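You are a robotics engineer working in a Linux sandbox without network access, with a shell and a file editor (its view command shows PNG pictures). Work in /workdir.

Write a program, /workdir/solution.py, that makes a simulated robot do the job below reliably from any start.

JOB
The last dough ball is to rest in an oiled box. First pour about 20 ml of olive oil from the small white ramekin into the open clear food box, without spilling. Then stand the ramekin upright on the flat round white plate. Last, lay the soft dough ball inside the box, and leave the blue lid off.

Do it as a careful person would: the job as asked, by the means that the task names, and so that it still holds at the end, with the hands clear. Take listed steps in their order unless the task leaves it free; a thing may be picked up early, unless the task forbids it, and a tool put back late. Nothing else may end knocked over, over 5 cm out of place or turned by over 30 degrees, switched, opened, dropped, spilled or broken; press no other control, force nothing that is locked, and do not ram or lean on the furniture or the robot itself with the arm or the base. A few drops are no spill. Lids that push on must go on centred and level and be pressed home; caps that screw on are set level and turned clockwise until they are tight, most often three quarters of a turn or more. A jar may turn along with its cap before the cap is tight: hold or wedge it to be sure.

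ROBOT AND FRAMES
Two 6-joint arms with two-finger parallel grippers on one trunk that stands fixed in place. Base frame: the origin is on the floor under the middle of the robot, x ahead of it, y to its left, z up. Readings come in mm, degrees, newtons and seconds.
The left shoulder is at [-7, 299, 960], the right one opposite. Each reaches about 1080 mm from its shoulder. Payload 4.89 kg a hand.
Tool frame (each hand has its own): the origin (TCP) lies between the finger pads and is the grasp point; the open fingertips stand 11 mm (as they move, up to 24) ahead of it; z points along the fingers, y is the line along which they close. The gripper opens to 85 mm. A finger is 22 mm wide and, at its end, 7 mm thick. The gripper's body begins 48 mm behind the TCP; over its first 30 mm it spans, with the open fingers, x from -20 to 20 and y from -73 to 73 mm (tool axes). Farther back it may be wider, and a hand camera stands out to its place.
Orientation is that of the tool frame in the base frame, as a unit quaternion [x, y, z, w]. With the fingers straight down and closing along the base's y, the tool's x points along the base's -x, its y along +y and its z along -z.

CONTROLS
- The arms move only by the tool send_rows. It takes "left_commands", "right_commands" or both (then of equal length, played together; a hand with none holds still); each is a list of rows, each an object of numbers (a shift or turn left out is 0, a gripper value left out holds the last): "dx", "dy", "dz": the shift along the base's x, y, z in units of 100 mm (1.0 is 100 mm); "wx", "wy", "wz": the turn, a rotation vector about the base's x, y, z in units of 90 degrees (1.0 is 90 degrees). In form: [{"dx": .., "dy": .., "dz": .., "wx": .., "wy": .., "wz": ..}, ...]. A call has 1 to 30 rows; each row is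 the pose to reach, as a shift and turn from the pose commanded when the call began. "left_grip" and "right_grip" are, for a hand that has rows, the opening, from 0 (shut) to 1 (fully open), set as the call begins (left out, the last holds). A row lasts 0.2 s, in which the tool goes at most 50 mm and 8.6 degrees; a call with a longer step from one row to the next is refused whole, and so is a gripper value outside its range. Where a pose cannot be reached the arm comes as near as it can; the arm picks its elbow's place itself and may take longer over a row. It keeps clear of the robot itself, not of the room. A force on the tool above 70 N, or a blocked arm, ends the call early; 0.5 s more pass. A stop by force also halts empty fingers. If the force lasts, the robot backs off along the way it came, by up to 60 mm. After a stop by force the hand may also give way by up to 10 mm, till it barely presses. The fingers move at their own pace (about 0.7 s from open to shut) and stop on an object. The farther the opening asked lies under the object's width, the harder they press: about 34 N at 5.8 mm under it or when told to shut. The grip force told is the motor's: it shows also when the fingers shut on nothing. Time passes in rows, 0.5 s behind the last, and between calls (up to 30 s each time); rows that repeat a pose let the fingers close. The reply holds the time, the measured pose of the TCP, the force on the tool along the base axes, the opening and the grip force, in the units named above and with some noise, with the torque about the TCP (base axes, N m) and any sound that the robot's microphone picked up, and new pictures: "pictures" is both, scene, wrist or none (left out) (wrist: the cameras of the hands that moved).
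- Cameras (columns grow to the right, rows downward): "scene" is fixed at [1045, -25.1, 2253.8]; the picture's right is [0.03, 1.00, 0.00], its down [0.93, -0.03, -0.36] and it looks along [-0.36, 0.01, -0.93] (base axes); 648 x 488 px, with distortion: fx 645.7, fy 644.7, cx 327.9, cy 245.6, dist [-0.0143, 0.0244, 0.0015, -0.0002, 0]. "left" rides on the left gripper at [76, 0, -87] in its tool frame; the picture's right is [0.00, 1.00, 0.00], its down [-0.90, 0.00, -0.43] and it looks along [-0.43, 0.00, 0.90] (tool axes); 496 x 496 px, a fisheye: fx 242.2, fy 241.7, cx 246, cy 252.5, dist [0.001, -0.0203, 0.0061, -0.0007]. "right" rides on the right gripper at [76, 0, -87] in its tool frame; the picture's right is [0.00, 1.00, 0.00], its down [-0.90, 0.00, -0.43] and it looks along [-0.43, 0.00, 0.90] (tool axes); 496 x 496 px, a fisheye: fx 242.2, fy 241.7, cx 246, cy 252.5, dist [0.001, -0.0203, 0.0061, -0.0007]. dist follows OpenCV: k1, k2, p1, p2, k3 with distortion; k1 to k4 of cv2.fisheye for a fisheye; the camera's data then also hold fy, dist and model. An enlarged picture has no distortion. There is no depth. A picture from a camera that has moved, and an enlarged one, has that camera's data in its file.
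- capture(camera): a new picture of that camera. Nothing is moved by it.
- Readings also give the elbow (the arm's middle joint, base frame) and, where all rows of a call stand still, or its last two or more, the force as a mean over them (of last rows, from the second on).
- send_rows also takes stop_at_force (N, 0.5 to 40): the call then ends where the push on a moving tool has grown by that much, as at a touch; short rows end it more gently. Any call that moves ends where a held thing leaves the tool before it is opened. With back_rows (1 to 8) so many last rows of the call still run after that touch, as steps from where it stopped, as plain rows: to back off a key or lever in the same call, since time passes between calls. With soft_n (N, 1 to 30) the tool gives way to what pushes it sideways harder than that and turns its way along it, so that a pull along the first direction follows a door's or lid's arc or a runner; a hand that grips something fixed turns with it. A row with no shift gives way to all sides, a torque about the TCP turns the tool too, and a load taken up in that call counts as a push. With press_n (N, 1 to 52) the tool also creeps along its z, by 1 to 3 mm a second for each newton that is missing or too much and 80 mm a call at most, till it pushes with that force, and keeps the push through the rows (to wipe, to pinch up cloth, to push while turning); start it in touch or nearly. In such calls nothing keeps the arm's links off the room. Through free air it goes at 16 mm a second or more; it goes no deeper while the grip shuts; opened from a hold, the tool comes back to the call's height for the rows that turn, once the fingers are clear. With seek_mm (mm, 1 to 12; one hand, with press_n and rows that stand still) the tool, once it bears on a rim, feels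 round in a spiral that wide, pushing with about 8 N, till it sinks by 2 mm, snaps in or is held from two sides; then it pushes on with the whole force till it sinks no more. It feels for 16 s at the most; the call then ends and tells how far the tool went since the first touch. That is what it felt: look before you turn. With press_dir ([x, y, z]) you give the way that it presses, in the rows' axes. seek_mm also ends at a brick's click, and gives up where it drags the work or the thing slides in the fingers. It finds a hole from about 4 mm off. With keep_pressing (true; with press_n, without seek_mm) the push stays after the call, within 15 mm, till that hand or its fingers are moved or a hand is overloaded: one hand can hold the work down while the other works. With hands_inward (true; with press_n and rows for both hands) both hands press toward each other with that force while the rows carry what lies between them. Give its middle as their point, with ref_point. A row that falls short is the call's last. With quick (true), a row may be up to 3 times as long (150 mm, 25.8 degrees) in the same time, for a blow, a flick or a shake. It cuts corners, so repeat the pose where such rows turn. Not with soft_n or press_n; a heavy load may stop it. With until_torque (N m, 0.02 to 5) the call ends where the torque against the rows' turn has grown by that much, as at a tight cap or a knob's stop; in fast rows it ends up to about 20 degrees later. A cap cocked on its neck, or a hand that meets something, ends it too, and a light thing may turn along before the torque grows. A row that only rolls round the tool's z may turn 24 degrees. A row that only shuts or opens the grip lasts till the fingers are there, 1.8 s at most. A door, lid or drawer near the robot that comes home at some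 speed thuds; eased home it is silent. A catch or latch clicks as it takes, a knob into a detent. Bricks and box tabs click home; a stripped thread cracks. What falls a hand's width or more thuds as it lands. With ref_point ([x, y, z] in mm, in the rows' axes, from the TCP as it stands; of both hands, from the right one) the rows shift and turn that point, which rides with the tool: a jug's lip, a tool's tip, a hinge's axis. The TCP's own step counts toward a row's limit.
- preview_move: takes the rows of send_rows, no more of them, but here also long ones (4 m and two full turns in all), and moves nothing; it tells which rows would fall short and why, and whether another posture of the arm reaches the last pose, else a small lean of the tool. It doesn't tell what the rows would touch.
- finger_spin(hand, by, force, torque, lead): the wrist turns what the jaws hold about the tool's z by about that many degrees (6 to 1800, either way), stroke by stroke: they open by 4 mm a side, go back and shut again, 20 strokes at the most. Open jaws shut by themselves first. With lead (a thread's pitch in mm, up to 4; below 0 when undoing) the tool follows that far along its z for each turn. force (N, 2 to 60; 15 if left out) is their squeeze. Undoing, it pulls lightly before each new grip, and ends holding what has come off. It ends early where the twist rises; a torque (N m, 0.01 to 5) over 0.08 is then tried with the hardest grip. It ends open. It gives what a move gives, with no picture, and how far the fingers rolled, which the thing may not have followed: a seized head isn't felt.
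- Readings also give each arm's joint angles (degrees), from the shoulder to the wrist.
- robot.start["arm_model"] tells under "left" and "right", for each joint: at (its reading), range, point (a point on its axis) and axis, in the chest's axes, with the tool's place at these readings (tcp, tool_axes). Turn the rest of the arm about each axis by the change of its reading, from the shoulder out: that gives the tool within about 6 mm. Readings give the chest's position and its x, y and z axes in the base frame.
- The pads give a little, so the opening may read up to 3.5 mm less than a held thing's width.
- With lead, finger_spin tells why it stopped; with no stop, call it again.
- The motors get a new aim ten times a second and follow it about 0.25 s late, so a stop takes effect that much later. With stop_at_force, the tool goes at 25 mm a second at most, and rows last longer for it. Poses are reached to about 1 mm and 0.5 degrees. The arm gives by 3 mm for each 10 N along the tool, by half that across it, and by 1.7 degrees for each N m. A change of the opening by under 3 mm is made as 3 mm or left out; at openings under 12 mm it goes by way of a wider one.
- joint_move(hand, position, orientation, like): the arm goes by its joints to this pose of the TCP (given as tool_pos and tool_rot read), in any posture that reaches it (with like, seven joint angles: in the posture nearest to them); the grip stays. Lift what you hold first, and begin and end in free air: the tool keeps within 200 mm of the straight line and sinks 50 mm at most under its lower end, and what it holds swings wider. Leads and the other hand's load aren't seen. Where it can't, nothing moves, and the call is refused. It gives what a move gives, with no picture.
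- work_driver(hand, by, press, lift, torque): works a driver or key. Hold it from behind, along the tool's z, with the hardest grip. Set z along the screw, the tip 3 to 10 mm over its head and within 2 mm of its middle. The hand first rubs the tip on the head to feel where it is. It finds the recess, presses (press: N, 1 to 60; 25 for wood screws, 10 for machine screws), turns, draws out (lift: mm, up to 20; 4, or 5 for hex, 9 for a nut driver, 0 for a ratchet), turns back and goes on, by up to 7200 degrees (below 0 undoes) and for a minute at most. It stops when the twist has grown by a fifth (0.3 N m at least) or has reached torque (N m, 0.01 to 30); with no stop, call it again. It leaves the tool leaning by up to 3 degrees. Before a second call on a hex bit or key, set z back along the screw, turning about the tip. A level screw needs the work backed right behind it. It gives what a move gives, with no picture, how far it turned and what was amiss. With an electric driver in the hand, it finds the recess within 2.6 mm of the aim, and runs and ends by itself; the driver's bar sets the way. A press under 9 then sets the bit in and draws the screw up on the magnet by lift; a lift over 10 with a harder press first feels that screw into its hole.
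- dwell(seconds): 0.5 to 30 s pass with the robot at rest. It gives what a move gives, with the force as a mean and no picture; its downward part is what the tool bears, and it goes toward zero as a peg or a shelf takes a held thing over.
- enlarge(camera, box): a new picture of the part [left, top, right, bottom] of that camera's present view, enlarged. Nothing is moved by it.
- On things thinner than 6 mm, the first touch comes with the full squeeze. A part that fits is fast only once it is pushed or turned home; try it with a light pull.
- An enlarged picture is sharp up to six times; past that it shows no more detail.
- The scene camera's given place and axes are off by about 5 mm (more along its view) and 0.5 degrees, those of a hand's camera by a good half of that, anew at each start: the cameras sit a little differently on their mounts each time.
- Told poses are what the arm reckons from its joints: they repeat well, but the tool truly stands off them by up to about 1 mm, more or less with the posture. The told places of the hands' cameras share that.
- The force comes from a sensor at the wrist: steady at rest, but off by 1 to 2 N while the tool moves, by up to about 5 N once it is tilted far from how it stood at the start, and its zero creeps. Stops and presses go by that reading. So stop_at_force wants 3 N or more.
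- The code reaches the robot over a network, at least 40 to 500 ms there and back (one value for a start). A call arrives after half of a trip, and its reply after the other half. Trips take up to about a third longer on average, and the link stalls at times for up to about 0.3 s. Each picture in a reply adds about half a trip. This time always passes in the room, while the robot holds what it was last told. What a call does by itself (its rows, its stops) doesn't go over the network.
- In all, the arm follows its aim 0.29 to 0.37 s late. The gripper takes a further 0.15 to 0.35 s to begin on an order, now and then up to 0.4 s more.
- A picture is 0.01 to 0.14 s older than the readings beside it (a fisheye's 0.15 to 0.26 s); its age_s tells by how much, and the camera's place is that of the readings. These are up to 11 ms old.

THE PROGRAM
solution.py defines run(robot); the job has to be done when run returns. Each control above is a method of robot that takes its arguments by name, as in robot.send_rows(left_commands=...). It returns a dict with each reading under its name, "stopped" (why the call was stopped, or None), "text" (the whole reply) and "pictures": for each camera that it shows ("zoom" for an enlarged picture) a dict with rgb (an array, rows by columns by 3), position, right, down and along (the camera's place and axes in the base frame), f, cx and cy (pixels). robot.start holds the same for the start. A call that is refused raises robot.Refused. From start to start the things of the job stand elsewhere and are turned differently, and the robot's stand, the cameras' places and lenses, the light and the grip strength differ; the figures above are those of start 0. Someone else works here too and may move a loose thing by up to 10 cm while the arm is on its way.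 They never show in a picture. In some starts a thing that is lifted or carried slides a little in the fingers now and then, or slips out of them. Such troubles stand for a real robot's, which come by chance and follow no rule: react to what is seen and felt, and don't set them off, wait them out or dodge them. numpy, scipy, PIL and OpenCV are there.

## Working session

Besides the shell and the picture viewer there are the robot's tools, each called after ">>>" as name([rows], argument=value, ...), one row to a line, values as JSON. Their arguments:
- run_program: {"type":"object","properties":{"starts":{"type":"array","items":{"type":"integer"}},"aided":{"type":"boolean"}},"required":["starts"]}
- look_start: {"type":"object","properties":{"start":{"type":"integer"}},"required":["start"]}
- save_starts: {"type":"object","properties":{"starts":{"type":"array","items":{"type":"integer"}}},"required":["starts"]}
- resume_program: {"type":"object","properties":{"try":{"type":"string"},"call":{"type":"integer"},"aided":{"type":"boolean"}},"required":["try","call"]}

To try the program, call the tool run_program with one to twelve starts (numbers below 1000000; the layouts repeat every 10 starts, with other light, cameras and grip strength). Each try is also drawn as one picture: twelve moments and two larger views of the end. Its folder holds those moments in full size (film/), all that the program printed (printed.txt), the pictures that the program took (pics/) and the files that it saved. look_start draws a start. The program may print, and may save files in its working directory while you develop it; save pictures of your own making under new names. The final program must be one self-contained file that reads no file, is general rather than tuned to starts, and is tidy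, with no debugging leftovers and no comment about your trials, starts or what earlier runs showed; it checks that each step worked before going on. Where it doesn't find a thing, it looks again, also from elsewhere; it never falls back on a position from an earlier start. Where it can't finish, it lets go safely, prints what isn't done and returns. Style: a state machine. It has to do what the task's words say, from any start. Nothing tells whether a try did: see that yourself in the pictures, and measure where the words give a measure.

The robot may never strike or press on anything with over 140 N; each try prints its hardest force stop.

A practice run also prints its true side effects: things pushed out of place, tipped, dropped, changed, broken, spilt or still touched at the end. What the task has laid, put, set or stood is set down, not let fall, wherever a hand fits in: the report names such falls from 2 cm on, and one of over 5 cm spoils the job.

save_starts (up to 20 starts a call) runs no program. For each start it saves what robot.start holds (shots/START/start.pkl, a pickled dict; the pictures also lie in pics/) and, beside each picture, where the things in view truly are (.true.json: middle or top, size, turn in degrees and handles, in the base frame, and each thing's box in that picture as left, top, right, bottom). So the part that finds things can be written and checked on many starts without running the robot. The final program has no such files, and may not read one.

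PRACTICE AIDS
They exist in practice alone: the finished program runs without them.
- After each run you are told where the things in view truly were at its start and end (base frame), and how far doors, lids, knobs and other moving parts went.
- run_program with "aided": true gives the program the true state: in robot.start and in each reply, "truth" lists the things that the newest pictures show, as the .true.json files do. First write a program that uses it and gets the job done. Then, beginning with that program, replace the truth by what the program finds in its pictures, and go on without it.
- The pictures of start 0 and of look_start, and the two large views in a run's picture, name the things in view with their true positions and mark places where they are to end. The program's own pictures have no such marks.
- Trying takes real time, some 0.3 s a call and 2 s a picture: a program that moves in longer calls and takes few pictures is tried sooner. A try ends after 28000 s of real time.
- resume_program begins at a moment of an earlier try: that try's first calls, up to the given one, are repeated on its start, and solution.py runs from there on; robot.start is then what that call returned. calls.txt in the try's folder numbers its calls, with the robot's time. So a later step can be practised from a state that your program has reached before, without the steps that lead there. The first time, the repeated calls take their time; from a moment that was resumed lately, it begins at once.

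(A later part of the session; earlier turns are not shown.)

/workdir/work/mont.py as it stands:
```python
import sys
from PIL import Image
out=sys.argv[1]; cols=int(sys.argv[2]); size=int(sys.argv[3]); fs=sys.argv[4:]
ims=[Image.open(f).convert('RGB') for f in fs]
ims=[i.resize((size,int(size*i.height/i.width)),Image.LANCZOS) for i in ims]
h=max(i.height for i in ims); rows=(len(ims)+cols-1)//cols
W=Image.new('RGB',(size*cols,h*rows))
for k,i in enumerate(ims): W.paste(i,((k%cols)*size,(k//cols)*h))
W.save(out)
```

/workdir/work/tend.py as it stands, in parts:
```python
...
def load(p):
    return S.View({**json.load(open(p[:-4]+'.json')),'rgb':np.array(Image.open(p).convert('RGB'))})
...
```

>>> run_program(starts=[60,61,62,63,64,65,66,67,68,69,70,71])

```text
start 60: the program ran to its end; ended at 211 s after 137 calls; force stops 0; side effects: none; picture: runs/026_start60/film.png
truly, at the start (base frame, mm): oil ramekin middle [679.0, 12.0, 923.0], turned 70.0 degrees; food box middle [607.0, -184.0, 934.0], turned -2.0 degrees; side plate middle [650.0, 230.0, 910.0], turned -90.0 degrees; dough ball middle [885.0, -229.0, 917.0]; lid middle [650.0, -450.0, 918.0], turned -90.0 degrees
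truly, at the end (base frame, mm): oil ramekin middle [651.0, 231.0, 929.0], turned 71.0 degrees; food box middle [607.0, -184.0, 934.0], turned -2.0 degrees; side plate middle [650.0, 230.0, 910.0], turned -90.0 degrees; dough ball middle [610.0, -182.0, 921.0]; lid middle [650.0, -450.0, 918.0], turned -90.0 degrees
Oil poured: 20.3 of 34.8 ml.
All done.

start 61: the program ran to its end; ended at 205 s after 137 calls; force stops 0; side effects: none; picture: runs/026_start61/film.png
truly, at the start (base frame, mm): oil ramekin middle [590.0, 100.0, 923.0], turned -90.0 degrees; food box middle [535.0, -72.0, 934.0], turned 76.0 degrees; side plate middle [563.0, 269.0, 910.0], turned -83.0 degrees; dough ball middle [835.0, -179.0, 917.0]; basil sprig middle [762.0, 413.0, 997.0], turned -111.0 degrees; basil sprig middle [720.0, 476.0, 989.0], turned -85.0 degrees; basil sprig middle [753.0, 504.0, 999.0], turned -103.0 degrees; basil sprig middle [827.0, 443.0, 986.0], turned -92.0 degrees; serving spoon middle [881.0, 299.0, 955.0], turned -87.0 degrees
truly, at the end (base frame, mm): oil ramekin middle [564.0, 269.0, 929.0], turned -91.0 degrees; food box middle [535.0, -72.0, 934.0], turned 76.0 degrees; side plate middle [563.0, 269.0, 910.0], turned -83.0 degrees; dough ball middle [537.0, -73.0, 921.0]; lid middle [600.0, -400.0, 918.0], turned -90.0 degrees; basil sprig middle [720.0, 476.0, 989.0], turned -85.0 degrees; basil sprig middle [762.0, 413.0, 997.0], turned -111.0 degrees; basil sprig middle [753.0, 504.0, 999.0], turned -103.0 degrees
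Oil poured: 18.8 of 35.2 ml.
All done.

start 62: the program ran to its end; ended at 205 s after 138 calls; force stops 0; side effects: none; picture: runs/026_start62/film.png
truly, at the start (base frame, mm): oil ramekin middle [666.0, 70.0, 923.0], turned -66.0 degrees; food box middle [653.0, -129.0, 934.0], turned -33.0 degrees; side plate middle [645.0, 308.0, 910.0], turned -90.0 degrees; dough ball middle [935.0, -229.0, 917.0]; lid middle [700.0, -450.0, 918.0], turned -90.0 degrees; basil sprig middle [820.0, 426.0, 989.0], turned -85.0 degrees; basil sprig middle [862.0, 363.0, 997.0], turned -111.0 degrees
truly, at the end (base frame, mm): oil ramekin middle [643.0, 308.0, 929.0], turned -62.0 degrees; food box middle [653.0, -129.0, 934.0], turned -33.0 degrees; side plate middle [645.0, 308.0, 910.0], turned -90.0 degrees; dough ball middle [654.0, -128.0, 922.0]
Oil poured: 20.2 of 34.5 ml.
All done.

start 63: the program ran to its end; ended at 271 s after 142 calls; force stops 0; side effects: none; picture: runs/026_start63/film.png
truly, at the start (base frame, mm): oil ramekin middle [736.0, 69.0, 923.0], turned 163.0 degrees; food box middle [686.0, -149.0, 934.0], turned 82.0 degrees; side plate middle [632.0, 326.0, 910.0], turned 87.0 degrees; dough ball middle [935.0, -279.0, 917.0]
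truly, at the end (base frame, mm): oil ramekin middle [632.0, 327.0, 929.0], turned 162.0 degrees; food box middle [686.0, -149.0, 934.0], turned 82.0 degrees; side plate middle [632.0, 326.0, 910.0], turned 87.0 degrees; dough ball middle [683.0, -145.0, 921.0]
truly, parts that move: kitchen scale tare button slides from 0 (shut) to 2 (open) mm: -0 at the start, -0 to -0 on the way, -0 at the end
Oil poured: 20.2 of 34.4 ml.
All done.

start 64: the program ran to its end; ended at 198 s after 138 calls; force stops 0; side effects: none; picture: runs/026_start64/film.png
truly, at the start (base frame, mm): oil ramekin middle [682.0, 78.0, 923.0], turned 179.0 degrees; food box middle [591.0, -130.0, 934.0], turned -54.0 degrees; side plate middle [580.0, 417.0, 910.0], turned 174.0 degrees; dough ball middle [885.0, -179.0, 917.0]; basil sprig middle [812.0, 413.0, 997.0], turned -111.0 degrees; basil sprig middle [770.0, 476.0, 989.0], turned -85.0 degrees; basil sprig middle [803.0, 504.0, 999.0], turned -103.0 degrees
truly, at the end (base frame, mm): oil ramekin middle [583.0, 419.0, 929.0], turned 174.0 degrees; food box middle [591.0, -130.0, 934.0], turned -54.0 degrees; side plate middle [580.0, 417.0, 910.0], turned 174.0 degrees; dough ball middle [590.0, -132.0, 921.0]; lid middle [650.0, -400.0, 918.0], turned -90.0 degrees
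Oil poured: 21.4 of 34.5 ml.
All done.

start 65: the program ran to its end; ended at 205 s after 141 calls; force stops 0; side effects: none; picture: runs/026_start65/film.png
truly, at the start (base frame, mm): oil ramekin middle [715.0, 61.0, 923.0], turned -57.0 degrees; food box middle [641.0, -173.0, 934.0], turned 168.0 degrees; side plate middle [641.0, 320.0, 910.0], turned 6.0 degrees; dough ball middle [935.0, -179.0, 917.0]; lid middle [700.0, -400.0, 918.0], turned -90.0 degrees
truly, at the end (base frame, mm): oil ramekin middle [640.0, 322.0, 929.0], turned -59.0 degrees; food box middle [641.0, -173.0, 934.0], turned 168.0 degrees; side plate middle [641.0, 320.0, 910.0], turned 6.0 degrees; dough ball middle [643.0, -173.0, 921.0]
truly, parts that move: kitchen scale tare button slides from 0 (shut) to 2 (open) mm: -0 at the start, -0 to -0 on the way, -0 at the end
Oil poured: 20.4 of 34.1 ml.
All done.

start 66: the program ran to its end; ended at 198 s after 137 calls; force stops 0; side effects: none; picture: runs/026_start66/film.png
truly, at the start (base frame, mm): oil ramekin middle [642.0, -6.0, 923.0], turned 94.0 degrees; food box middle [639.0, -205.0, 934.0], turned 79.0 degrees; side plate middle [607.0, 240.0, 910.0], turned 89.0 degrees; dough ball middle [885.0, -229.0, 917.0]; lid middle [650.0, -450.0, 918.0], turned -90.0 degrees
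truly, at the end (base frame, mm): oil ramekin middle [607.0, 241.0, 929.0], turned 88.0 degrees; food box middle [640.0, -204.0, 934.0], turned 79.0 degrees; side plate middle [607.0, 240.0, 910.0], turned 89.0 degrees; dough ball middle [641.0, -202.0, 921.0]; lid middle [650.0, -450.0, 918.0], turned -90.0 degrees
truly, parts that move: kitchen scale tare button slides from 0 (shut) to 2 (open) mm: -0 at the start, -0 to -0 on the way, -0 at the end
Oil poured: 20.0 of 34.5 ml.
All done.

start 67: the program ran to its end; ended at 236 s after 136 calls; force stops 0; side effects: none; picture: runs/026_start67/film.png
truly, at the start (base frame, mm): oil ramekin middle [615.0, -43.0, 923.0], turned 78.0 degrees; food box middle [547.0, -254.0, 934.0], turned 10.0 degrees; side plate middle [527.0, 199.0, 910.0], turned 96.0 degrees; dough ball middle [835.0, -279.0, 917.0]; lid middle [600.0, -500.0, 918.0], turned -90.0 degrees; basil sprig middle [762.0, 313.0, 997.0], turned -111.0 degrees
truly, at the end (base frame, mm): oil ramekin middle [530.0, 202.0, 929.0], turned 65.0 degrees; food box middle [547.0, -254.0, 934.0], turned 10.0 degrees; side plate middle [527.0, 199.0, 910.0], turned 96.0 degrees; dough ball middle [550.0, -253.0, 923.0]; basil sprig middle [720.0, 376.0, 989.0], turned -85.0 degrees; lid middle [600.0, -500.0, 918.0], turned -90.0 degrees; basil sprig middle [753.0, 404.0, 999.0], turned -103.0 degrees; basil sprig middle [762.0, 313.0, 997.0], turned -111.0 degrees
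Oil poured: 20.6 of 34.7 ml.
All done.

start 68: the program ran to its end; ended at 202 s after 136 calls; force stops 0; side effects: none; picture: runs/026_start68/film.png
truly, at the start (base frame, mm): oil ramekin middle [547.0, 222.0, 923.0], turned -145.0 degrees; food box middle [527.0, -105.0, 934.0], turned -96.0 degrees; side plate middle [524.0, 447.0, 910.0], turned 93.0 degrees; dough ball middle [835.0, -179.0, 917.0]; lid middle [600.0, -400.0, 918.0], turned -90.0 degrees; basil sprig middle [762.0, 413.0, 997.0], turned -111.0 degrees; basil sprig middle [720.0, 476.0, 989.0], turned -85.0 degrees; basil sprig middle [753.0, 504.0, 999.0], turned -103.0 degrees; basil sprig middle [827.0, 443.0, 986.0], turned -92.0 degrees
truly, at the end (base frame, mm): oil ramekin middle [522.0, 446.0, 929.0], turned -135.0 degrees; food box middle [527.0, -105.0, 934.0], turned -96.0 degrees; side plate middle [524.0, 447.0, 910.0], turned 93.0 degrees; dough ball middle [529.0, -102.0, 921.0]; lid middle [600.0, -400.0, 918.0], turned -90.0 degrees; basil sprig middle [720.0, 476.0, 989.0], turned -85.0 degrees; basil sprig middle [762.0, 413.0, 997.0], turned -111.0 degrees; basil sprig middle [753.0, 504.0, 999.0], turned -103.0 degrees
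Oil poured: 21.0 of 34.9 ml.
All done.

start 69: the program ran to its end; ended at 206 s after 137 calls; force stops 0; side effects: none; picture: runs/026_start69/film.png
truly, at the start (base frame, mm): oil ramekin middle [676.0, -26.0, 923.0], turned 159.0 degrees; food box middle [609.0, -253.0, 934.0], turned 49.0 degrees; side plate middle [650.0, 180.0, 910.0], turned -90.0 degrees; dough ball middle [885.0, -279.0, 917.0]; lid middle [650.0, -500.0, 918.0], turned -90.0 degrees
truly, at the end (base frame, mm): oil ramekin middle [646.0, 179.0, 929.0], turned 159.0 degrees; food box middle [609.0, -253.0, 934.0], turned 49.0 degrees; side plate middle [650.0, 180.0, 910.0], turned -90.0 degrees; dough ball middle [608.0, -248.0, 923.0]; lid middle [650.0, -500.0, 918.0], turned -90.0 degrees
truly, parts that move: kitchen scale tare button slides from 0 (shut) to 2 (open) mm: -0 at the start, -0 to -0 on the way, -0 at the end
Oil poured: 21.2 of 33.9 ml.
All done.

start 70: the program ran to its end; ended at 190 s after 137 calls; force stops 0; side effects: none; picture: runs/026_start70/film.png
truly, at the start (base frame, mm): oil ramekin middle [679.0, 12.0, 923.0], turned 70.0 degrees; food box middle [607.0, -184.0, 934.0], turned -2.0 degrees; side plate middle [650.0, 230.0, 910.0], turned -90.0 degrees; dough ball middle [885.0, -229.0, 917.0]
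truly, at the end (base frame, mm): oil ramekin middle [651.0, 228.0, 929.0], turned 70.0 degrees; food box middle [607.0, -184.0, 934.0], turned -2.0 degrees; side plate middle [650.0, 230.0, 910.0], turned -90.0 degrees; dough ball middle [607.0, -185.0, 923.0]; lid middle [650.0, -450.0, 918.0], turned -90.0 degrees
truly, parts that move: kitchen scale tare button slides from 0 (shut) to 2 (open) mm: -0 at the start, -0 to -0 on the way, -0 at the end
Oil poured: 19.4 of 35.2 ml.
All done.

start 71: the program ran to its end; ended at 242 s after 140 calls; force stops 0; side effects: none; picture: runs/026_start71/film.png
truly, at the start (base frame, mm): oil ramekin middle [590.0, 100.0, 923.0], turned -90.0 degrees; food box middle [535.0, -72.0, 934.0], turned 76.0 degrees; side plate middle [563.0, 269.0, 910.0], turned -83.0 degrees; dough ball middle [835.0, -179.0, 917.0]; lid middle [600.0, -400.0, 918.0], turned -90.0 degrees; basil sprig middle [762.0, 413.0, 997.0], turned -111.0 degrees
truly, at the end (base frame, mm): oil ramekin middle [568.0, 269.0, 929.0], turned -92.0 degrees; food box middle [539.0, -72.0, 934.0], turned 75.0 degrees; side plate middle [563.0, 269.0, 910.0], turned -83.0 degrees; dough ball middle [541.0, -73.0, 923.0]; lid middle [600.0, -400.0, 918.0], turned -90.0 degrees; basil sprig middle [720.0, 476.0, 989.0], turned -85.0 degrees; basil sprig middle [762.0, 413.0, 997.0], turned -111.0 degrees; basil sprig middle [753.0, 504.0, 999.0], turned -103.0 degrees
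Oil poured: 18.9 of 35.6 ml.
All done.
```

```bash
cd /workdir; cat > work/summ.py <<'E'
import sys,re,glob
for d in sorted(glob.glob('runs/%s_*'%sys.argv[1])):
    L=open(d+'/log.txt').read().splitlines()
    held=[[float(v) for v in re.findall(r'-?\d+\.?\d*',l.split('held')[1])] for l in L if '  held ' in l]
    z=[h[2] for h in held]; sw=[h[3] for h in held]; ty=[h[4] for h in held]
    ev=[l for l in L if 'MOVED' in l or '!!' in l or 'left the tool' in l or 'None' in l or ' off ' in l]
    touch=[l.split('[')[1].split()[2].strip(']') for l in L if 'touch' in l and 'True' in l]
    refit=sum(1 for l in L if ' fit ' in l and ' fit 9.0' not in l)
    print(d[5:], 'z %.0f..%.0f'%(min(z),max(z)), 'sw %.0f..%.0f'%(min(sw),max(sw)), 'ty %.0f..%.0f'%(min(ty),max(ty)), 'pours',sum('== pour' in l for l in L),'refit',refit,'touch',touch, [e[:60] for e in ev])
E
python3 work/summ.py 026
```

```text
026_start60 z 2..3 sw -0..0 ty 4..4 pours 1 refit 0 touch ['949.8', '959.5'] []
026_start61 z 0..1 sw -1..-0 ty 4..5 pours 1 refit 0 touch ['949.4', '957.5'] ['70 spot plate scene None']
026_start62 z -3..1 sw -1..3 ty 4..5 pours 1 refit 0 touch ['954.', '959.3'] []
026_start63 z 0..2 sw -1..0 ty 3..4 pours 1 refit 0 touch ['950.', '958.3'] []
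026_start64 z -1..1 sw -1..1 ty 2..4 pours 1 refit 0 touch ['951.9', '959.6'] []
026_start65 z 0..11 sw -0..1 ty 3..5 pours 1 refit 0 touch ['960.1', '959.1'] ['88 spot food box right None']
026_start66 z -10..-8 sw -1..-0 ty 4..6 pours 1 refit 0 touch ['949.9', '960.9'] []
026_start67 z -12..-10 sw -1..-0 ty 4..5 pours 1 refit 0 touch ['949.2', '960.3'] []
026_start68 z -6..13 sw -1..-0 ty 4..5 pours 1 refit 0 touch ['969.', '960.5'] []
026_start69 z 2..3 sw -1..-0 ty 3..4 pours 1 refit 0 touch ['950.4', '962.9'] ['73 spot plate scene None']
026_start70 z 0..8 sw -1..0 ty 4..5 pours 1 refit 0 touch ['955.4', '961.1'] []
026_start71 z -0..2 sw -0..0 ty 4..5 pours 1 refit 0 touch ['950.', '958.7'] []
```

>>> run_program(starts=[73,74,75,76,77,78,79,80,81,83,84,85])

```text
start 73: the program ran to its end; ended at 204 s after 138 calls; force stops 0; side effects: none; picture: runs/027_start73/film.png
truly, at the start (base frame, mm): oil ramekin middle [736.0, 69.0, 923.0], turned 163.0 degrees; food box middle [686.0, -149.0, 934.0], turned 82.0 degrees; side plate middle [632.0, 326.0, 910.0], turned 87.0 degrees; dough ball middle [935.0, -279.0, 917.0]
truly, at the end (base frame, mm): oil ramekin middle [633.0, 328.0, 929.0], turned 159.0 degrees; food box middle [687.0, -149.0, 934.0], turned 82.0 degrees; side plate middle [632.0, 326.0, 910.0], turned 87.0 degrees; dough ball middle [690.0, -148.0, 921.0]
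truly, parts that move: kitchen scale tare button slides from 0 (shut) to 2 (open) mm: -0 at the start, -0 to -0 on the way, -0 at the end
Oil poured: 20.8 of 31.9 ml.
All done.

start 74: the program ran to its end; ended at 257 s after 164 calls; force stops 0; side effects: none; picture: runs/027_start74/film.png
truly, at the start (base frame, mm): oil ramekin middle [682.0, 78.0, 923.0], turned 179.0 degrees; food box middle [591.0, -130.0, 934.0], turned -54.0 degrees; side plate middle [580.0, 417.0, 910.0], turned 174.0 degrees; dough ball middle [885.0, -179.0, 917.0]; lid middle [650.0, -400.0, 918.0], turned -90.0 degrees; basil sprig middle [812.0, 413.0, 997.0], turned -111.0 degrees; basil sprig middle [770.0, 476.0, 989.0], turned -85.0 degrees; basil sprig middle [803.0, 504.0, 999.0], turned -103.0 degrees
truly, at the end (base frame, mm): oil ramekin middle [582.0, 418.0, 929.0], turned 174.0 degrees; food box middle [592.0, -130.0, 934.0], turned -54.0 degrees; side plate middle [580.0, 417.0, 910.0], turned 174.0 degrees; dough ball middle [596.0, -129.0, 921.0]; lid middle [650.0, -400.0, 918.0], turned -90.0 degrees
truly, parts that move: kitchen scale tare button slides from 0 (shut) to 2 (open) mm: -0 at the start, -0 to -0 on the way, -0 at the end
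Oil poured: 21.9 of 32.8 ml.
All done.

start 75: the program ran to its end; ended at 205 s after 146 calls; force stops 0; side effects: none; picture: runs/027_start75/film.png
truly, at the start (base frame, mm): oil ramekin middle [715.0, 61.0, 923.0], turned -57.0 degrees; food box middle [641.0, -173.0, 934.0], turned 168.0 degrees; side plate middle [641.0, 320.0, 910.0], turned 6.0 degrees; dough ball middle [935.0, -179.0, 917.0]
truly, at the end (base frame, mm): oil ramekin middle [639.0, 324.0, 929.0], turned -53.0 degrees; food box middle [641.0, -173.0, 934.0], turned 168.0 degrees; side plate middle [641.0, 320.0, 910.0], turned 6.0 degrees; dough ball middle [645.0, -170.0, 921.0]
truly, parts that move: kitchen scale tare button slides from 0 (shut) to 2 (open) mm: -0 at the start, -0 to -0 on the way, -0 at the end
Oil poured: 20.2 of 33.4 ml.
All done.

start 76: the program ran to its end; ended at 189 s after 137 calls; force stops 0; side effects: none; picture: runs/027_start76/film.png
truly, at the start (base frame, mm): oil ramekin middle [642.0, -6.0, 923.0], turned 94.0 degrees; food box middle [639.0, -205.0, 934.0], turned 79.0 degrees; side plate middle [607.0, 240.0, 910.0], turned 89.0 degrees; dough ball middle [885.0, -229.0, 917.0]; lid middle [650.0, -450.0, 918.0], turned -90.0 degrees
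truly, at the end (base frame, mm): oil ramekin middle [608.0, 243.0, 929.0], turned 95.0 degrees; food box middle [639.0, -205.0, 934.0], turned 79.0 degrees; side plate middle [607.0, 240.0, 910.0], turned 89.0 degrees; dough ball middle [641.0, -201.0, 921.0]; lid middle [650.0, -450.0, 918.0], turned -90.0 degrees
truly, parts that move: kitchen scale tare button slides from 0 (shut) to 2 (open) mm: -0 at the start, -0 to -0 on the way, -0 at the end
Oil poured: 19.7 of 34.6 ml.
All done.

start 77: the program ran to its end; ended at 247 s after 136 calls; force stops 0; side effects: none; picture: runs/027_start77/film.png
truly, at the start (base frame, mm): oil ramekin middle [615.0, -43.0, 923.0], turned 78.0 degrees; food box middle [547.0, -254.0, 934.0], turned 10.0 degrees; side plate middle [527.0, 199.0, 910.0], turned 96.0 degrees; dough ball middle [835.0, -279.0, 917.0]; lid middle [600.0, -500.0, 918.0], turned -90.0 degrees
truly, at the end (base frame, mm): oil ramekin middle [525.0, 202.0, 929.0], turned 80.0 degrees; food box middle [547.0, -254.0, 934.0], turned 10.0 degrees; side plate middle [527.0, 199.0, 910.0], turned 96.0 degrees; dough ball middle [548.0, -251.0, 923.0]; basil sprig middle [720.0, 376.0, 989.0], turned -85.0 degrees; lid middle [600.0, -500.0, 918.0], turned -90.0 degrees; basil sprig middle [753.0, 404.0, 999.0], turned -103.0 degrees; basil sprig middle [762.0, 313.0, 997.0], turned -111.0 degrees
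truly, parts that move: kitchen scale tare button slides from 0 (shut) to 2 (open) mm: -0 at the start, -0 to -0 on the way, -0 at the end
Oil poured: 19.9 of 33.9 ml.
All done.

start 78: the program ran to its end; ended at 206 s after 136 calls; force stops 0; side effects: none; picture: runs/027_start78/film.png
truly, at the start (base frame, mm): oil ramekin middle [547.0, 222.0, 923.0], turned -145.0 degrees; food box middle [527.0, -105.0, 934.0], turned -96.0 degrees; side plate middle [524.0, 447.0, 910.0], turned 93.0 degrees; dough ball middle [835.0, -179.0, 917.0]; basil sprig middle [762.0, 413.0, 997.0], turned -111.0 degrees; basil sprig middle [720.0, 476.0, 989.0], turned -85.0 degrees; lid middle [600.0, -400.0, 918.0], turned -90.0 degrees; basil sprig middle [753.0, 504.0, 999.0], turned -103.0 degrees; basil sprig middle [827.0, 443.0, 986.0], turned -92.0 degrees
truly, at the end (base frame, mm): oil ramekin middle [526.0, 446.0, 929.0], turned -153.0 degrees; food box middle [527.0, -105.0, 934.0], turned -96.0 degrees; side plate middle [524.0, 447.0, 910.0], turned 93.0 degrees; dough ball middle [529.0, -104.0, 922.0]; lid middle [600.0, -400.0, 918.0], turned -90.0 degrees; basil sprig middle [720.0, 476.0, 989.0], turned -85.0 degrees; basil sprig middle [762.0, 413.0, 997.0], turned -111.0 degrees; basil sprig middle [753.0, 504.0, 999.0], turned -103.0 degrees
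truly, parts that move: kitchen scale tare button slides from 0 (shut) to 2 (open) mm: -0 at the start, -0 to -0 on the way, -0 at the end
Oil poured: 19.5 of 34.4 ml.
All done.

start 79: the program ran to its end; ended at 199 s after 136 calls; force stops 0; side effects: none; picture: runs/027_start79/film.png
truly, at the start (base frame, mm): oil ramekin middle [676.0, -26.0, 923.0], turned 159.0 degrees; food box middle [609.0, -253.0, 934.0], turned 49.0 degrees; side plate middle [650.0, 180.0, 910.0], turned -90.0 degrees; dough ball middle [885.0, -279.0, 917.0]; lid middle [650.0, -500.0, 918.0], turned -90.0 degrees
truly, at the end (base frame, mm): oil ramekin middle [652.0, 181.0, 929.0], turned 157.0 degrees; food box middle [609.0, -253.0, 934.0], turned 49.0 degrees; side plate middle [650.0, 180.0, 910.0], turned -90.0 degrees; dough ball middle [614.0, -249.0, 925.0]; lid middle [650.0, -500.0, 918.0], turned -90.0 degrees
truly, parts that move: kitchen scale tare button slides from 0 (shut) to 2 (open) mm: -0 at the start, -0 to -0 on the way, -0 at the end
Oil poured: 21.0 of 35.3 ml.
All done.

start 80: the program ran to its end; ended at 193 s after 137 calls; force stops 0; side effects: none; picture: runs/027_start80/film.png
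truly, at the start (base frame, mm): oil ramekin middle [679.0, 12.0, 923.0], turned 70.0 degrees; food box middle [607.0, -184.0, 934.0], turned -2.0 degrees; side plate middle [650.0, 230.0, 910.0], turned -90.0 degrees; dough ball middle [885.0, -229.0, 917.0]; lid middle [650.0, -450.0, 918.0], turned -90.0 degrees
truly, at the end (base frame, mm): oil ramekin middle [654.0, 229.0, 929.0], turned 65.0 degrees; food box middle [607.0, -184.0, 934.0], turned -2.0 degrees; side plate middle [650.0, 230.0, 910.0], turned -90.0 degrees; dough ball middle [609.0, -184.0, 922.0]; lid middle [650.0, -450.0, 918.0], turned -90.0 degrees
Oil poured: 18.8 of 35.3 ml.
All done.

start 81: the program ran to its end; ended at 312 s after 179 calls; force stops 0; side effects: none; picture: runs/027_start81/film.png
truly, at the start (base frame, mm): oil ramekin middle [590.0, 100.0, 923.0], turned -90.0 degrees; food box middle [535.0, -72.0, 934.0], turned 77.0 degrees; side plate middle [563.0, 269.0, 910.0], turned -83.0 degrees; dough ball middle [835.0, -179.0, 917.0]; basil sprig middle [762.0, 413.0, 997.0], turned -111.0 degrees
truly, at the end (base frame, mm): oil ramekin middle [563.0, 271.0, 929.0], turned -82.0 degrees; food box middle [537.0, -71.0, 934.0], turned 77.0 degrees; side plate middle [563.0, 269.0, 910.0], turned -83.0 degrees; dough ball middle [538.0, -65.0, 921.0]; lid middle [600.0, -400.0, 918.0], turned -90.0 degrees; basil sprig middle [720.0, 476.0, 989.0], turned -85.0 degrees; basil sprig middle [762.0, 413.0, 997.0], turned -111.0 degrees; basil sprig middle [753.0, 504.0, 999.0], turned -103.0 degrees
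truly, parts that move: kitchen scale tare button slides from 0 (shut) to 2 (open) mm: -0 at the start, -0 to -0 on the way, -0 at the end
Setback: the ramekin has slid too far in the fingers.
Oil poured: 20.2 of 34.8 ml.
All done.

start 83: the program ran to its end; ended at 239 s after 138 calls; force stops 0; side effects: none; picture: runs/027_start83/film.png
truly, at the start (base frame, mm): oil ramekin middle [736.0, 69.0, 923.0], turned 163.0 degrees; food box middle [686.0, -149.0, 934.0], turned 82.0 degrees; side plate middle [632.0, 326.0, 910.0], turned 87.0 degrees; dough ball middle [935.0, -279.0, 917.0]; lid middle [700.0, -500.0, 918.0], turned -90.0 degrees
truly, at the end (base frame, mm): oil ramekin middle [637.0, 328.0, 929.0], turned 159.0 degrees; food box middle [686.0, -149.0, 934.0], turned 82.0 degrees; side plate middle [632.0, 326.0, 910.0], turned 87.0 degrees; dough ball middle [689.0, -144.0, 924.0]
truly, parts that move: kitchen scale tare button slides from 0 (shut) to 2 (open) mm: -0 at the start, -0 to -0 on the way, -0 at the end
Oil poured: 19.7 of 33.7 ml.
All done.

start 84: the program ran to its end; ended at 201 s after 138 calls; force stops 0; side effects: none; picture: runs/027_start84/film.png
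truly, at the start (base frame, mm): oil ramekin middle [682.0, 78.0, 923.0], turned 179.0 degrees; food box middle [591.0, -130.0, 934.0], turned -54.0 degrees; side plate middle [580.0, 417.0, 910.0], turned 174.0 degrees; dough ball middle [885.0, -179.0, 917.0]; basil sprig middle [812.0, 413.0, 997.0], turned -111.0 degrees; basil sprig middle [770.0, 476.0, 989.0], turned -85.0 degrees; basil sprig middle [803.0, 504.0, 999.0], turned -103.0 degrees
truly, at the end (base frame, mm): oil ramekin middle [580.0, 418.0, 929.0], turned 179.0 degrees; food box middle [591.0, -130.0, 934.0], turned -54.0 degrees; side plate middle [580.0, 417.0, 910.0], turned 174.0 degrees; dough ball middle [591.0, -132.0, 922.0]; lid middle [650.0, -400.0, 918.0], turned -90.0 degrees
truly, parts that move: kitchen scale tare button slides from 0 (shut) to 2 (open) mm: -0 at the start, -0 to -0 on the way, -0 at the end
Oil poured: 20.9 of 35.3 ml.
All done.

start 85: the program ran to its end; ended at 213 s after 140 calls; force stops 0; side effects: none; picture: runs/027_start85/film.png
truly, at the start (base frame, mm): oil ramekin middle [715.0, 61.0, 923.0], turned -57.0 degrees; food box middle [641.0, -173.0, 934.0], turned 168.0 degrees; side plate middle [641.0, 320.0, 910.0], turned 6.0 degrees; dough ball middle [935.0, -179.0, 917.0]
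truly, at the end (base frame, mm): oil ramekin middle [643.0, 322.0, 929.0], turned -61.0 degrees; food box middle [644.0, -172.0, 934.0], turned 167.0 degrees; side plate middle [641.0, 320.0, 910.0], turned 6.0 degrees; dough ball middle [644.0, -169.0, 921.0]
truly, parts that move: kitchen scale tare button slides from 0 (shut) to 2 (open) mm: -0 at the start, -0 to -0 on the way, -0 at the end
Oil poured: 20.8 of 35.0 ml.
All done.
```

```bash
cd /workdir; python3 work/summ.py 027; python3 work/summ.py 025 | cut -c1-70;  python3 work/summ.py 018 | cut -c1-70; python3 - <<'E'
import json,glob,collections
c=collections.Counter()
for f in glob.glob('shots/*/pics/*scene*.true.json'):
    d=json.load(open(f)); d=d if isinstance(d,list) else d.get('things',d)
    for t in d:
        if t.get('name') in('oil ramekin','dough ball','food box'): c[t['name'],str(t.get('size'))]+=1
print(c)
E
```

```text
027_start73 z -11..-9 sw -1..-0 ty 4..4 pours 1 refit 0 touch ['950.2', '958.'] []
027_start74 z -4..-1 sw -1..-0 ty 3..4 pours 1 refit 0 touch ['950.2', '960.'] ['6 spot food box scene None', '7 spot food box scene None', '8 spot food box scene None', '26 spot food box right None', '29 spot food box right None', '55 MOVED food box', '102 spot food box right None', '105 spot food box right None', '151 spot food box right None', '154 spot food box right None']
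027_start75 z -8..-7 sw -1..-0 ty 4..5 pours 1 refit 0 touch ['949.7', '960.3'] ['6 spot food box scene None', '7 spot food box scene None', '8 spot food box scene None', '114   off right [0.6 0.4 8.2] ']
027_start76 z -4..-1 sw -0..1 ty 3..4 pours 1 refit 0 touch ['952.', '959.8'] []
027_start77 z -1..1 sw -1..-0 ty 4..4 pours 1 refit 0 touch ['949.5', '962.4'] []
027_start78 z 1..3 sw -2..-1 ty 4..4 pours 1 refit 0 touch ['952.2', '958.5'] []
027_start79 z -1..0 sw -0..0 ty 3..4 pours 1 refit 0 touch ['950.5', '967.1'] []
027_start80 z 0..1 sw -1..-0 ty 4..4 pours 1 refit 0 touch ['950.2', '959.1'] []
027_start81 z -1..14 sw -2..0 ty 4..5 pours 1 refit 0 touch ['958.3', '952.3', '960.'] ['37 !! the ramekin has slid too far in the fingers']
027_start83 z -7..-5 sw -0..0 ty 3..4 pours 1 refit 0 touch ['949.8', '964.8'] []
027_start84 z -3..-1 sw -1..0 ty 3..4 pours 1 refit 0 touch ['949.3', '961.1'] []
027_start85 z -9..-7 sw -0..0 ty 4..5 pours 1 refit 0 touch ['949.7', '958.5'] ['70 spot plate scene None', '74 spot plate scene None']
025_start27 z -2..3 sw -1..1 ty 4..5 pours 1 refit 0 touch ['944.5', '
025_start45 z 1..9 sw -1..1 ty 4..5 pours 1 refit 0 touch ['954.', '95
025_start54 z -7..-3 sw -1..-0 ty 2..5 pours 1 refit 0 touch ['952.4',
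025_start55 z -3..1 sw -0..1 ty 4..5 pours 1 refit 0 touch ['953.', '9
025_start72 z -5..-1 sw -1..0 ty 4..5 pours 1 refit 0 touch ['944.9', 
025_start82 z -4..1 sw -1..-0 ty 4..6 pours 1 refit 0 touch ['949.5', 
025_start9 z -3..-0 sw -1..-0 ty 3..4 pours 1 refit 0 touch ['947.1', 
018_start40 z 1..2 sw -1..0 ty 4..4 pours 1 refit 0 touch ['949.9', '9
018_start42 z -2..-0 sw 0..2 ty 4..4 pours 2 refit 0 touch ['950.4', '
018_start44 z -5..-3 sw -0..0 ty 3..4 pours 1 refit 0 touch ['950.5', 
018_start46 z 1..2 sw -0..1 ty 3..4 pours 2 refit 0 touch ['950.2', '9
018_start47 z -1..0 sw -0..0 ty 4..4 pours 1 refit 0 touch ['951.1', '
018_start48 z -6..7 sw -1..-0 ty 4..5 pours 1 refit 0 touch ['967.5', 
018_start49 z -4..1 sw -1..1 ty 3..5 pours 1 refit 0 touch ['951.9', '
018_start50 z -1..1 sw -1..0 ty 4..4 pours 1 refit 0 touch ['950.2', '
018_start51 z -3..-1 sw -1..0 ty 4..5 pours 1 refit 0 touch ['951.5', 
018_start52 z -7..-5 sw -0..0 ty 3..4 pours 1 refit 0 touch ['949.4', 
Counter({('oil ramekin', '[90.0, 88.0, 46.0]'): 60, ('food box', '[182.0, 157.0, 68.0]'): 60, ('dough ball', 'None'): 60})
```

```bash
cd /workdir; for s in 66 67 68; do echo "-- $s"; grep -E "ramekin left|fit|held|touch left|oil" runs/026_start$s/log.txt | cut -c1-150; done
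```

```text
-- 66
24 spot ramekin left [642.6  -5.6] 0.3 1.04
28 spot ramekin left [643.2  -2.2] 1.1 0.61
31 spot ramekin left [643.8   4.2] -0.4 0.53
32 touch left False [672.5 -30.8 943.3]
34 fit 9.0 [10. 10. 10. 10.  9.  8.] x [-0.2 -1.2  9.2 -0.5  0.9] rim z 955.1 tilt 1.3
34   held [ 0.9 41.3 -9.2] [-0.3  4.5] 7.2 25.1
37 fit 9.0 [10. 10. 10. 10.  8. -1.] x [ 0.1 -1.4  0.9 -0.   0.6] rim z 970.7 tilt 2.0
37   held [  1.9  40.3 -10.2] [-0.7  4.9] 7.2 24.7
40 fit 9.0 [10. 10. 10. 10.  0.  3.] x [-0.3  1.7 -1.7  0.1 -1. ] rim z 1039.4 tilt 1.2
40   held [ 0.9 41.5 -8.4] [-0.   4.2] 7.2 24.8
44 fit 9.0 [10. 10. 10. 10.  9. 10.] x [-0.1 -0.3  0.5  0.7  0.2] rim z 1041.3 tilt 1.3
44   held [ 1.2 41.4 -8.9] [-0.4  4.8] 7.2 24.8
45 == gauge_oil
49 fit 9.0 [10. 10. 10. 10.  9. 10.] x [ 0.3 -0.1 -0.5  0.1  0.1] rim z 1053.5 tilt 26.7
49   held [ 1.  41.4 -8.4] [-0.5  4.8] 7.2 25.0
49 oil [35.4 33.6] cup [655.83, -227.69, 1053.48] [-0.30453, 0.32911, 0.89369]
53 fit 9.0 [ 9. 10. 10. 10.  9. 10.] x [-0.5 -0.2  0.1 -0.  -0. ] rim z 1054.4 tilt 38.6
53   held [ 1.5 41.5 -8.6] [-0.4  4.8] 7.2 25.7
58 == gauge_oil
62 fit 9.0 [10. 10. 10. 10.  9. 10.] x [ 0.2 -0.1 -0.3 -0.1  0.2] rim z 1053.7 tilt 27.0
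62   held [ 1.4 41.3 -8.3] [-0.5  4.9] 7.2 25.0
62 oil [14.4 14.6] cup [655.92, -227.77, 1053.7] [-0.3072, 0.33465, 0.89071]
69 fit 9.0 [10. 10. 10. 10.  9. 10.] x [-0.2 -0.   0.2  0.2  0.5] rim z 1041.3 tilt 1.0
69   held [ 1.6 41.5 -8.4] [-0.3  5.5] 7.2 24.4
74 touch left True [636.6 210.9 949.9]
85 spot ramekin left [608.1 242.1] 0.2 0.83
-- 67
24 spot ramekin left [615.5 -41.2] 0.0 0.96
28 spot ramekin left [616.1 -32.8] 0.8 0.58
31 spot ramekin left [612.6 -31.4] -0.5 0.53
32 touch left False [645.1 -62.3 942.9]
34 fit 9.0 [10. 10. 10. 10.  9. 10.] x [-0.1  0.1 11.3 -0.   0.6] rim z 956.7 tilt 1.2
34   held [  0.1  42.3 -11.3] [-0.4  4. ] 6.0 23.3
37 fit 9.0 [10. 10. 10. 10.  9. -2.] x [-0.2 -0.4  0.6  0.1  0.3] rim z 972.7 tilt 1.5
37   held [  0.5  42.2 -11.9] [-0.7  4.1] 6.0 23.0
40 fit 9.0 [10. 10. 10. 10.  1.  4.] x [-0.3  1.  -1.4 -0.2 -0.5] rim z 1039.2 tilt 1.0
40   held [  0.   43.  -10.5] [-0.1  3.9] 6.0 23.8
44 fit 9.0 [10. 10. 10. 10.  9. 10.] x [ 0.1 -0.6  0.2  0.3 -0. ] rim z 1041.0 tilt 1.0
44   held [  0.3  42.4 -10.7] [-0.3  4.2] 6.0 22.9
45 == gauge_oil
49 fit 9.0 [10. 10. 10. 10.  9. 10.] x [ 0.1  0.2 -0.   0.2 -0.1] rim z 1054.2 tilt 26.7
49   held [  0.1  42.5 -10.8] [-0.5  4. ] 6.0 23.2
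49 oil [34.5 34.8] cup [564.31, -281.4, 1054.2] [-0.26243, 0.36403, 0.8935]
53 fit 9.0 [ 9.  9. 10. 10.  9. 10.] x [ 0.   0.1 -0.   0.  -0.1] rim z 1054.5 tilt 38.1
53   held [  0.1  42.6 -10.8] [-0.5  3.9] 6.0 23.5
58 == gauge_oil
62 fit 9.0 [10. 10. 10. 10.  9. 10.] x [-0.1 -0.1  0.3  0.1  0.1] rim z 1054.1 tilt 27.2
62   held [  0.2  42.5 -11.1] [-0.6  3.9] 6.0 23.1
62 oil [14.  14.1] cup [564.32, -281.68, 1054.13] [-0.26643, 0.37016, 0.88979]
69 fit 9.0 [10. 10. 10. 10.  2. 10.] x [-0.6 -0.4 -0.2  0.2  0.8] rim z 1040.6 tilt 1.3
69   held [  0.9  42.6 -10.9] [-0.2  4.6] 6.0 22.9
74 touch left True [558.6 171.2 949.2]
85 spot ramekin left [529.6 204.6] 0.6 0.82
-- 68
24 spot ramekin left [550.2 221.1] 0.5 1.04
28 spot ramekin left [549.8 221.8] 0.3 0.79
31 spot ramekin left [549.  222.7] -0.7 0.64
32 touch left False [578.7 192.2 943.4]
34 fit 9.0 [10. 10. 10. 10.  8.  1.] x [ 1.8 -2.1  6.2 -0.4  0.7] rim z 952.1 tilt 1.3
34   held [ 0.2 39.2 -6.3] [-0.3  4.3] 6.9 44.7
37 fit 9.0 [10. 10. 10. 10.  8.  0.] x [ 0.3  0.7 -1.   0.4 -0.4] rim z 966.1 tilt 1.0
37   held [-0.5 39.4 -5.3] [-0.3  3.7] 6.9 44.9
40 fit 9.0 [10. 10. 10. 10.  0.  1.] x [-0.4 -0.7  0.1 -0.2  0.3] rim z 1041.0 tilt 1.0
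40   held [ 0.2 39.2 -5.4] [-0.4  4. ] 6.9 44.9
44 fit 9.0 [10. 10. 10. 10.  9. 10.] x [ 0.4 -0.6  0.6  0.3 -0.2] rim z 1041.4 tilt 1.0
44   held [ 0.4 38.5 -6. ] [-0.8  4.1] 6.9 44.7
45 == gauge_oil
49 fit 9.0 [10. 10. 10. 10.  9. 10.] x [-0.2  0.3 -0.   0.1 -0.1] rim z 1054.1 tilt 26.8
49   held [ 0.4 38.8 -6.1] [-0.7  4. ] 6.9 44.7
49 oil [35.5 34.3] cup [544.68, -128.1, 1054.09] [-0.297, 0.3393, 0.89241]
53 fit 9.0 [ 9. 10. 10. 10.  9. 10.] x [ 0.1  0.1  0.5  0.  -0.1] rim z 1054.8 tilt 38.1
53   held [ 0.2 38.6 -6.5] [-0.7  3.9] 6.9 45.0
58 == gauge_oil
62 fit 9.0 [10. 10.  8. 10.  9. 10.] x [-0.2 -0.2 -0.4  0.   0.2] rim z 1053.9 tilt 26.9
62   held [ 0.5 38.7 -6.2] [-0.8  4. ] 6.9 44.8
62 oil [13.8 14.1] cup [543.86, -128.31, 1053.9] [-0.29683, 0.34148, 0.89163]
69 fit 9.0 [ 9.  9. 10. 10.  5.  9.] x [ -0.3   0.7 -19.3   0.5   0.7] rim z 1021.7 tilt 1.2
69   held [ 0.5 38.1 13.1] [-0.7  4.8] 5.3 43.1
74 touch left True [552.1 415.7 969. ]
85 spot ramekin left [526.1 445.9] 0.6 0.95
```

```bash
cd /workdir; cat work/pic.py; sed -n 1,40p work/tbox6.py; grep -E "box|==" runs/027_start74/log.txt | cut -c1-110; nproc
```

```text
"""pic.py run call...: the pictures taken at these calls"""
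import sys,glob
def pic(run,call):
    calls=[l.split() for l in open(f'/workdir/runs/{run}/calls.txt')]
    shots=[int(c[0]) for c in calls if c[-1] in('capture','enlarge')]
    files=[f for f in sorted(glob.glob(f'/workdir/runs/{run}/pics/*.png'),key=lambda f:int(f.split('/')[-1].split('_')[0])) if '/000_' not in f]
    return files[shots.index(call)]
if __name__=='__main__':
    for a in sys.argv[1:]:
        r,c=a.split(':'); print(pic(r,int(c)))
from tbox4 import *
import inspect
src=inspect.getsource(S); i=src.index('def find_box'); j=src.index('def find_plate')
VARS=[(2.5,0.0004,0.15),(2.0,0.0004,0.15),(1.6,0.0008,0.15),(1.6,0.0004,0.15),(1.2,0.0008,0.15),(1.6,0.0006,0.3)]
def variant(sig,knee,wf):
    ns=dict(vars(S)); exec(src[i:j].replace('rim.red, 2.5, 0.0004','rim.red, %f, %f'%(sig,knee)).replace('yaw, 0.85','yaw, %f'%(1-wf)).replace('yaw, 0.15','yaw, %f'%wf),ns); return ns['find_box']
F=[variant(*v) for v in VARS]
def one(c):
    f,n,kind=c; v=load(f); xy,yaw=tbox(n); out=[]
    for fb in F:
        fs=list(fb(v,np.array(S.TABLE_MIDDLE),np.inf) if kind=='whole' else fb(v,xy,115.0))
        ok=lambda s: S.gap(s.xy,xy)<25 and abs((s.yaw-yaw+90)%180-90)<6
        out.append((max([s.score for s in fs if ok(s)] or [0]),max([s.score for s in fs if not ok(s)] or [0])))
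    return kind,np.array(out)
def group(k):
    if re.match('carry_to_box[23]|pour|lay_dough[23]',k): return None if 'scene' in k else 'hidden'
    if k=='survey1 scene': return 'zoom'
    if 'scene' in k: return None
    return 'top' if re.match('survey[25]|take_dough1|check_dough',k) else 'side'
if __name__=='__main__':
    cs=[(f,n,group(k)) for f,n,k in cases(['017_start4[35]','018_*']) if group(k) and not (n==51 and k=='survey1 scene')]
    cs+=[(glob.glob(f'/workdir/shots/{n}/**/*scene.png',recursive=True)[0],n,'whole') for n in range(20,60)]
    with Pool(2) as p: r=p.map(one,cs)
    for g in ('whole','zoom','top','side','hidden'):
        a=np.array([x[1] for x in r if x[0]==g]); print(g,len(a))
        for k,var in enumerate(VARS): print('   ',var,'true',np.percentile(a[:,k,0],[0,10,50]).round(2).tolist(),'false',np.percentile(a[:,k,1],[50,100]).round(2).tolist(),'gap',np.percentile(a[:,k,0]-a[:,k,1],[0,10,50]).round(2).tolist())
0 == survey
0 == let_go
6 spot food box scene None
7 spot food box scene None
8 spot food box scene None
12 spot food box left [ 594.7 -127.1] 125.9 0.90
26 spot food box right None
29 spot food box right None
32 spot food box right [ 593.5 -122.7] 126.5 0.66
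35 spot food box right [ 589.7 -134.9] 127.2 0.79
35 == look_at_ramekin
38 == take_ramekin
54 == carry_to_box
55 spot food box right [ 590.8 -136.2] 126.4 0.74
55 MOVED food box
59 spot food box right [ 589.  -138.9] 126.2 0.55
59 == gauge_oil
63 == pour
68 spot food box right [ 589.8 -138.2] 127.0 0.64
72 == gauge_oil
78 == stand_ramekin
91 == check_ramekin
99 == look_at_dough
102 spot food box right None
105 spot food box right None
108 spot food box right [ 593.7 -122.7] 126.8 0.67
114 spot food box left [ 593.6 -130.2] 126.4 0.87
114 == take_dough
132 == lay_dough
133 spot food box left [ 594.2 -130.8] 126.0 0.82
137 spot food box left [ 593.4 -128.5] 127.2 0.62
146 == check_dough
151 spot food box right None
154 spot food box right None
157 spot food box right [ 586.7 -128.5] 125.8 0.58
160 == let_go
2
```

```bash
cd /workdir; cat work/tbox4.py | head -50; cat work/lib0.py | head -30; python3 work/mont.py work/m0.png 4 380 $(python3 work/pic.py 027_start74:6) $(python3 work/pic.py 027_start74:26) $(python3 work/pic.py 027_start74:32) $(python3 work/pic.py 027_start74:151)
```

```text
import sys,glob,re,pickle; from tend import *; from pic import pic
from multiprocessing import Pool
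def tbox(n):
    d=json.load(open(glob.glob(f'/workdir/shots/{n%10}/**/*scene.true.json',recursive=True)[0]))
    t=[t for t in d['things'] if t['name']=='food box'][0]; return np.array(t['centre'][:2]),t['yaw']
def cases(pats):
    for pat in pats:
      for d in sorted(glob.glob('/workdir/runs/'+pat)):
        run=d.split('/')[-1]; n=int(run.split('start')[1]); state=''; k=0
        for line in open(d+'/log.txt'):
            g=re.match(r'\d+ == (\w+)',line)
            if g and g[1]!='let_go': state=g[1]; k=0
            g=re.match(r'(\d+) spot food box (\w+)',line)
            if g:
                k+=1
                try: yield pic(run,int(g[1])),n,'%s%d %s'%(state,k,g[2])
                except ValueError: pass
def one(c):
    f,n,kind=c; v=load(f); xy,yaw=tbox(n)
    fs=list(S.find_box(v,xy,115.0))
    ok=lambda s: S.gap(s.xy,xy)<22 and abs((s.yaw-yaw+90)%180-90)<6
    tr=max([s.score for s in fs if ok(s)] or [0]); fa=max([s.score for s in fs if not ok(s) and S.gap(s.xy,xy)>=0] or [0])
    return kind,n,round(tr,2),round(fa,2)
def scene(n):
    v=load(glob.glob(f'/workdir/shots/{n}/**/*scene.png',recursive=True)[0]); xy,yaw=tbox(n)
    fs=list(S.find_box(v,np.array(S.TABLE_MIDDLE),np.inf))
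    ok=lambda s: S.gap(s.xy,xy)<25 and abs((s.yaw-yaw+90)%180-90)<6
    return 'whole',n,round(max([s.score for s in fs if ok(s)] or [0]),2),round(max([s.score for s in fs if not ok(s)] or [0]),2)
if __name__=='__main__':
    with Pool(2) as p: r=p.map(one,list(cases(sys.argv[1:])))
    for k in sorted({x[0] for x in r}):
        print(k.ljust(24),' '.join('%d:%.2f/%.2f'%x[1:] for x in sorted(r,key=lambda x:x[2]) if x[0]==k)[:170])
import numpy as np, pickle, json
from scipy.spatial.transform import Rotation as Rot
from PIL import Image

DOWN = Rot.from_quat([0, 1, 0, 0])
def Rz(a): return Rot.from_euler('z', a, degrees=True)
def Ry(a): return Rot.from_euler('y', a, degrees=True)
def Rx(a): return Rot.from_euler('x', a, degrees=True)

class Bot:
    def __init__(s, robot):
        s.r = robot; s.last = robot.start; s.n = 0
    def pose(s, h):
        return np.array(s.last[h + '_tool_pos'], float), Rot.from_quat(s.last[h + '_tool_rot'])
    def rows(s, h, p, R, step=45., turn=8., n=None):
        p0, R0 = s.pose(h)
        R = R0 if R is None else R
        d = np.array(p, float) - p0; w = (R * R0.inv()).as_rotvec(degrees=True)
        if n is None: n = int(max(1, np.ceil(np.linalg.norm(d) / step), np.ceil(np.linalg.norm(w) / turn)))
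        return [dict(zip(('dx','dy','dz','wx','wy','wz'), map(float, np.r_[d / 100, w / 90] * (i + 1) / n))) for i in range(n)]
    def move(s, h, p, R=None, grip=None, step=45., turn=8., hold=0, **kw):
        if R is None: R = s.pose(h)[1]
        while True:
            rows = s.rows(h, p, R, step, turn)
            more = len(rows) + hold > 30
            rows = rows[:25] if more else rows + rows[-1:] * hold
            a = {h + '_commands': rows}
            if grip is not None: a[h + '_grip'] = grip / 85.
            s.last = s.r.send_rows(**a, **kw)
            if s.last['stopped']: print('STOP', s.last['stopped']); return s.last
```

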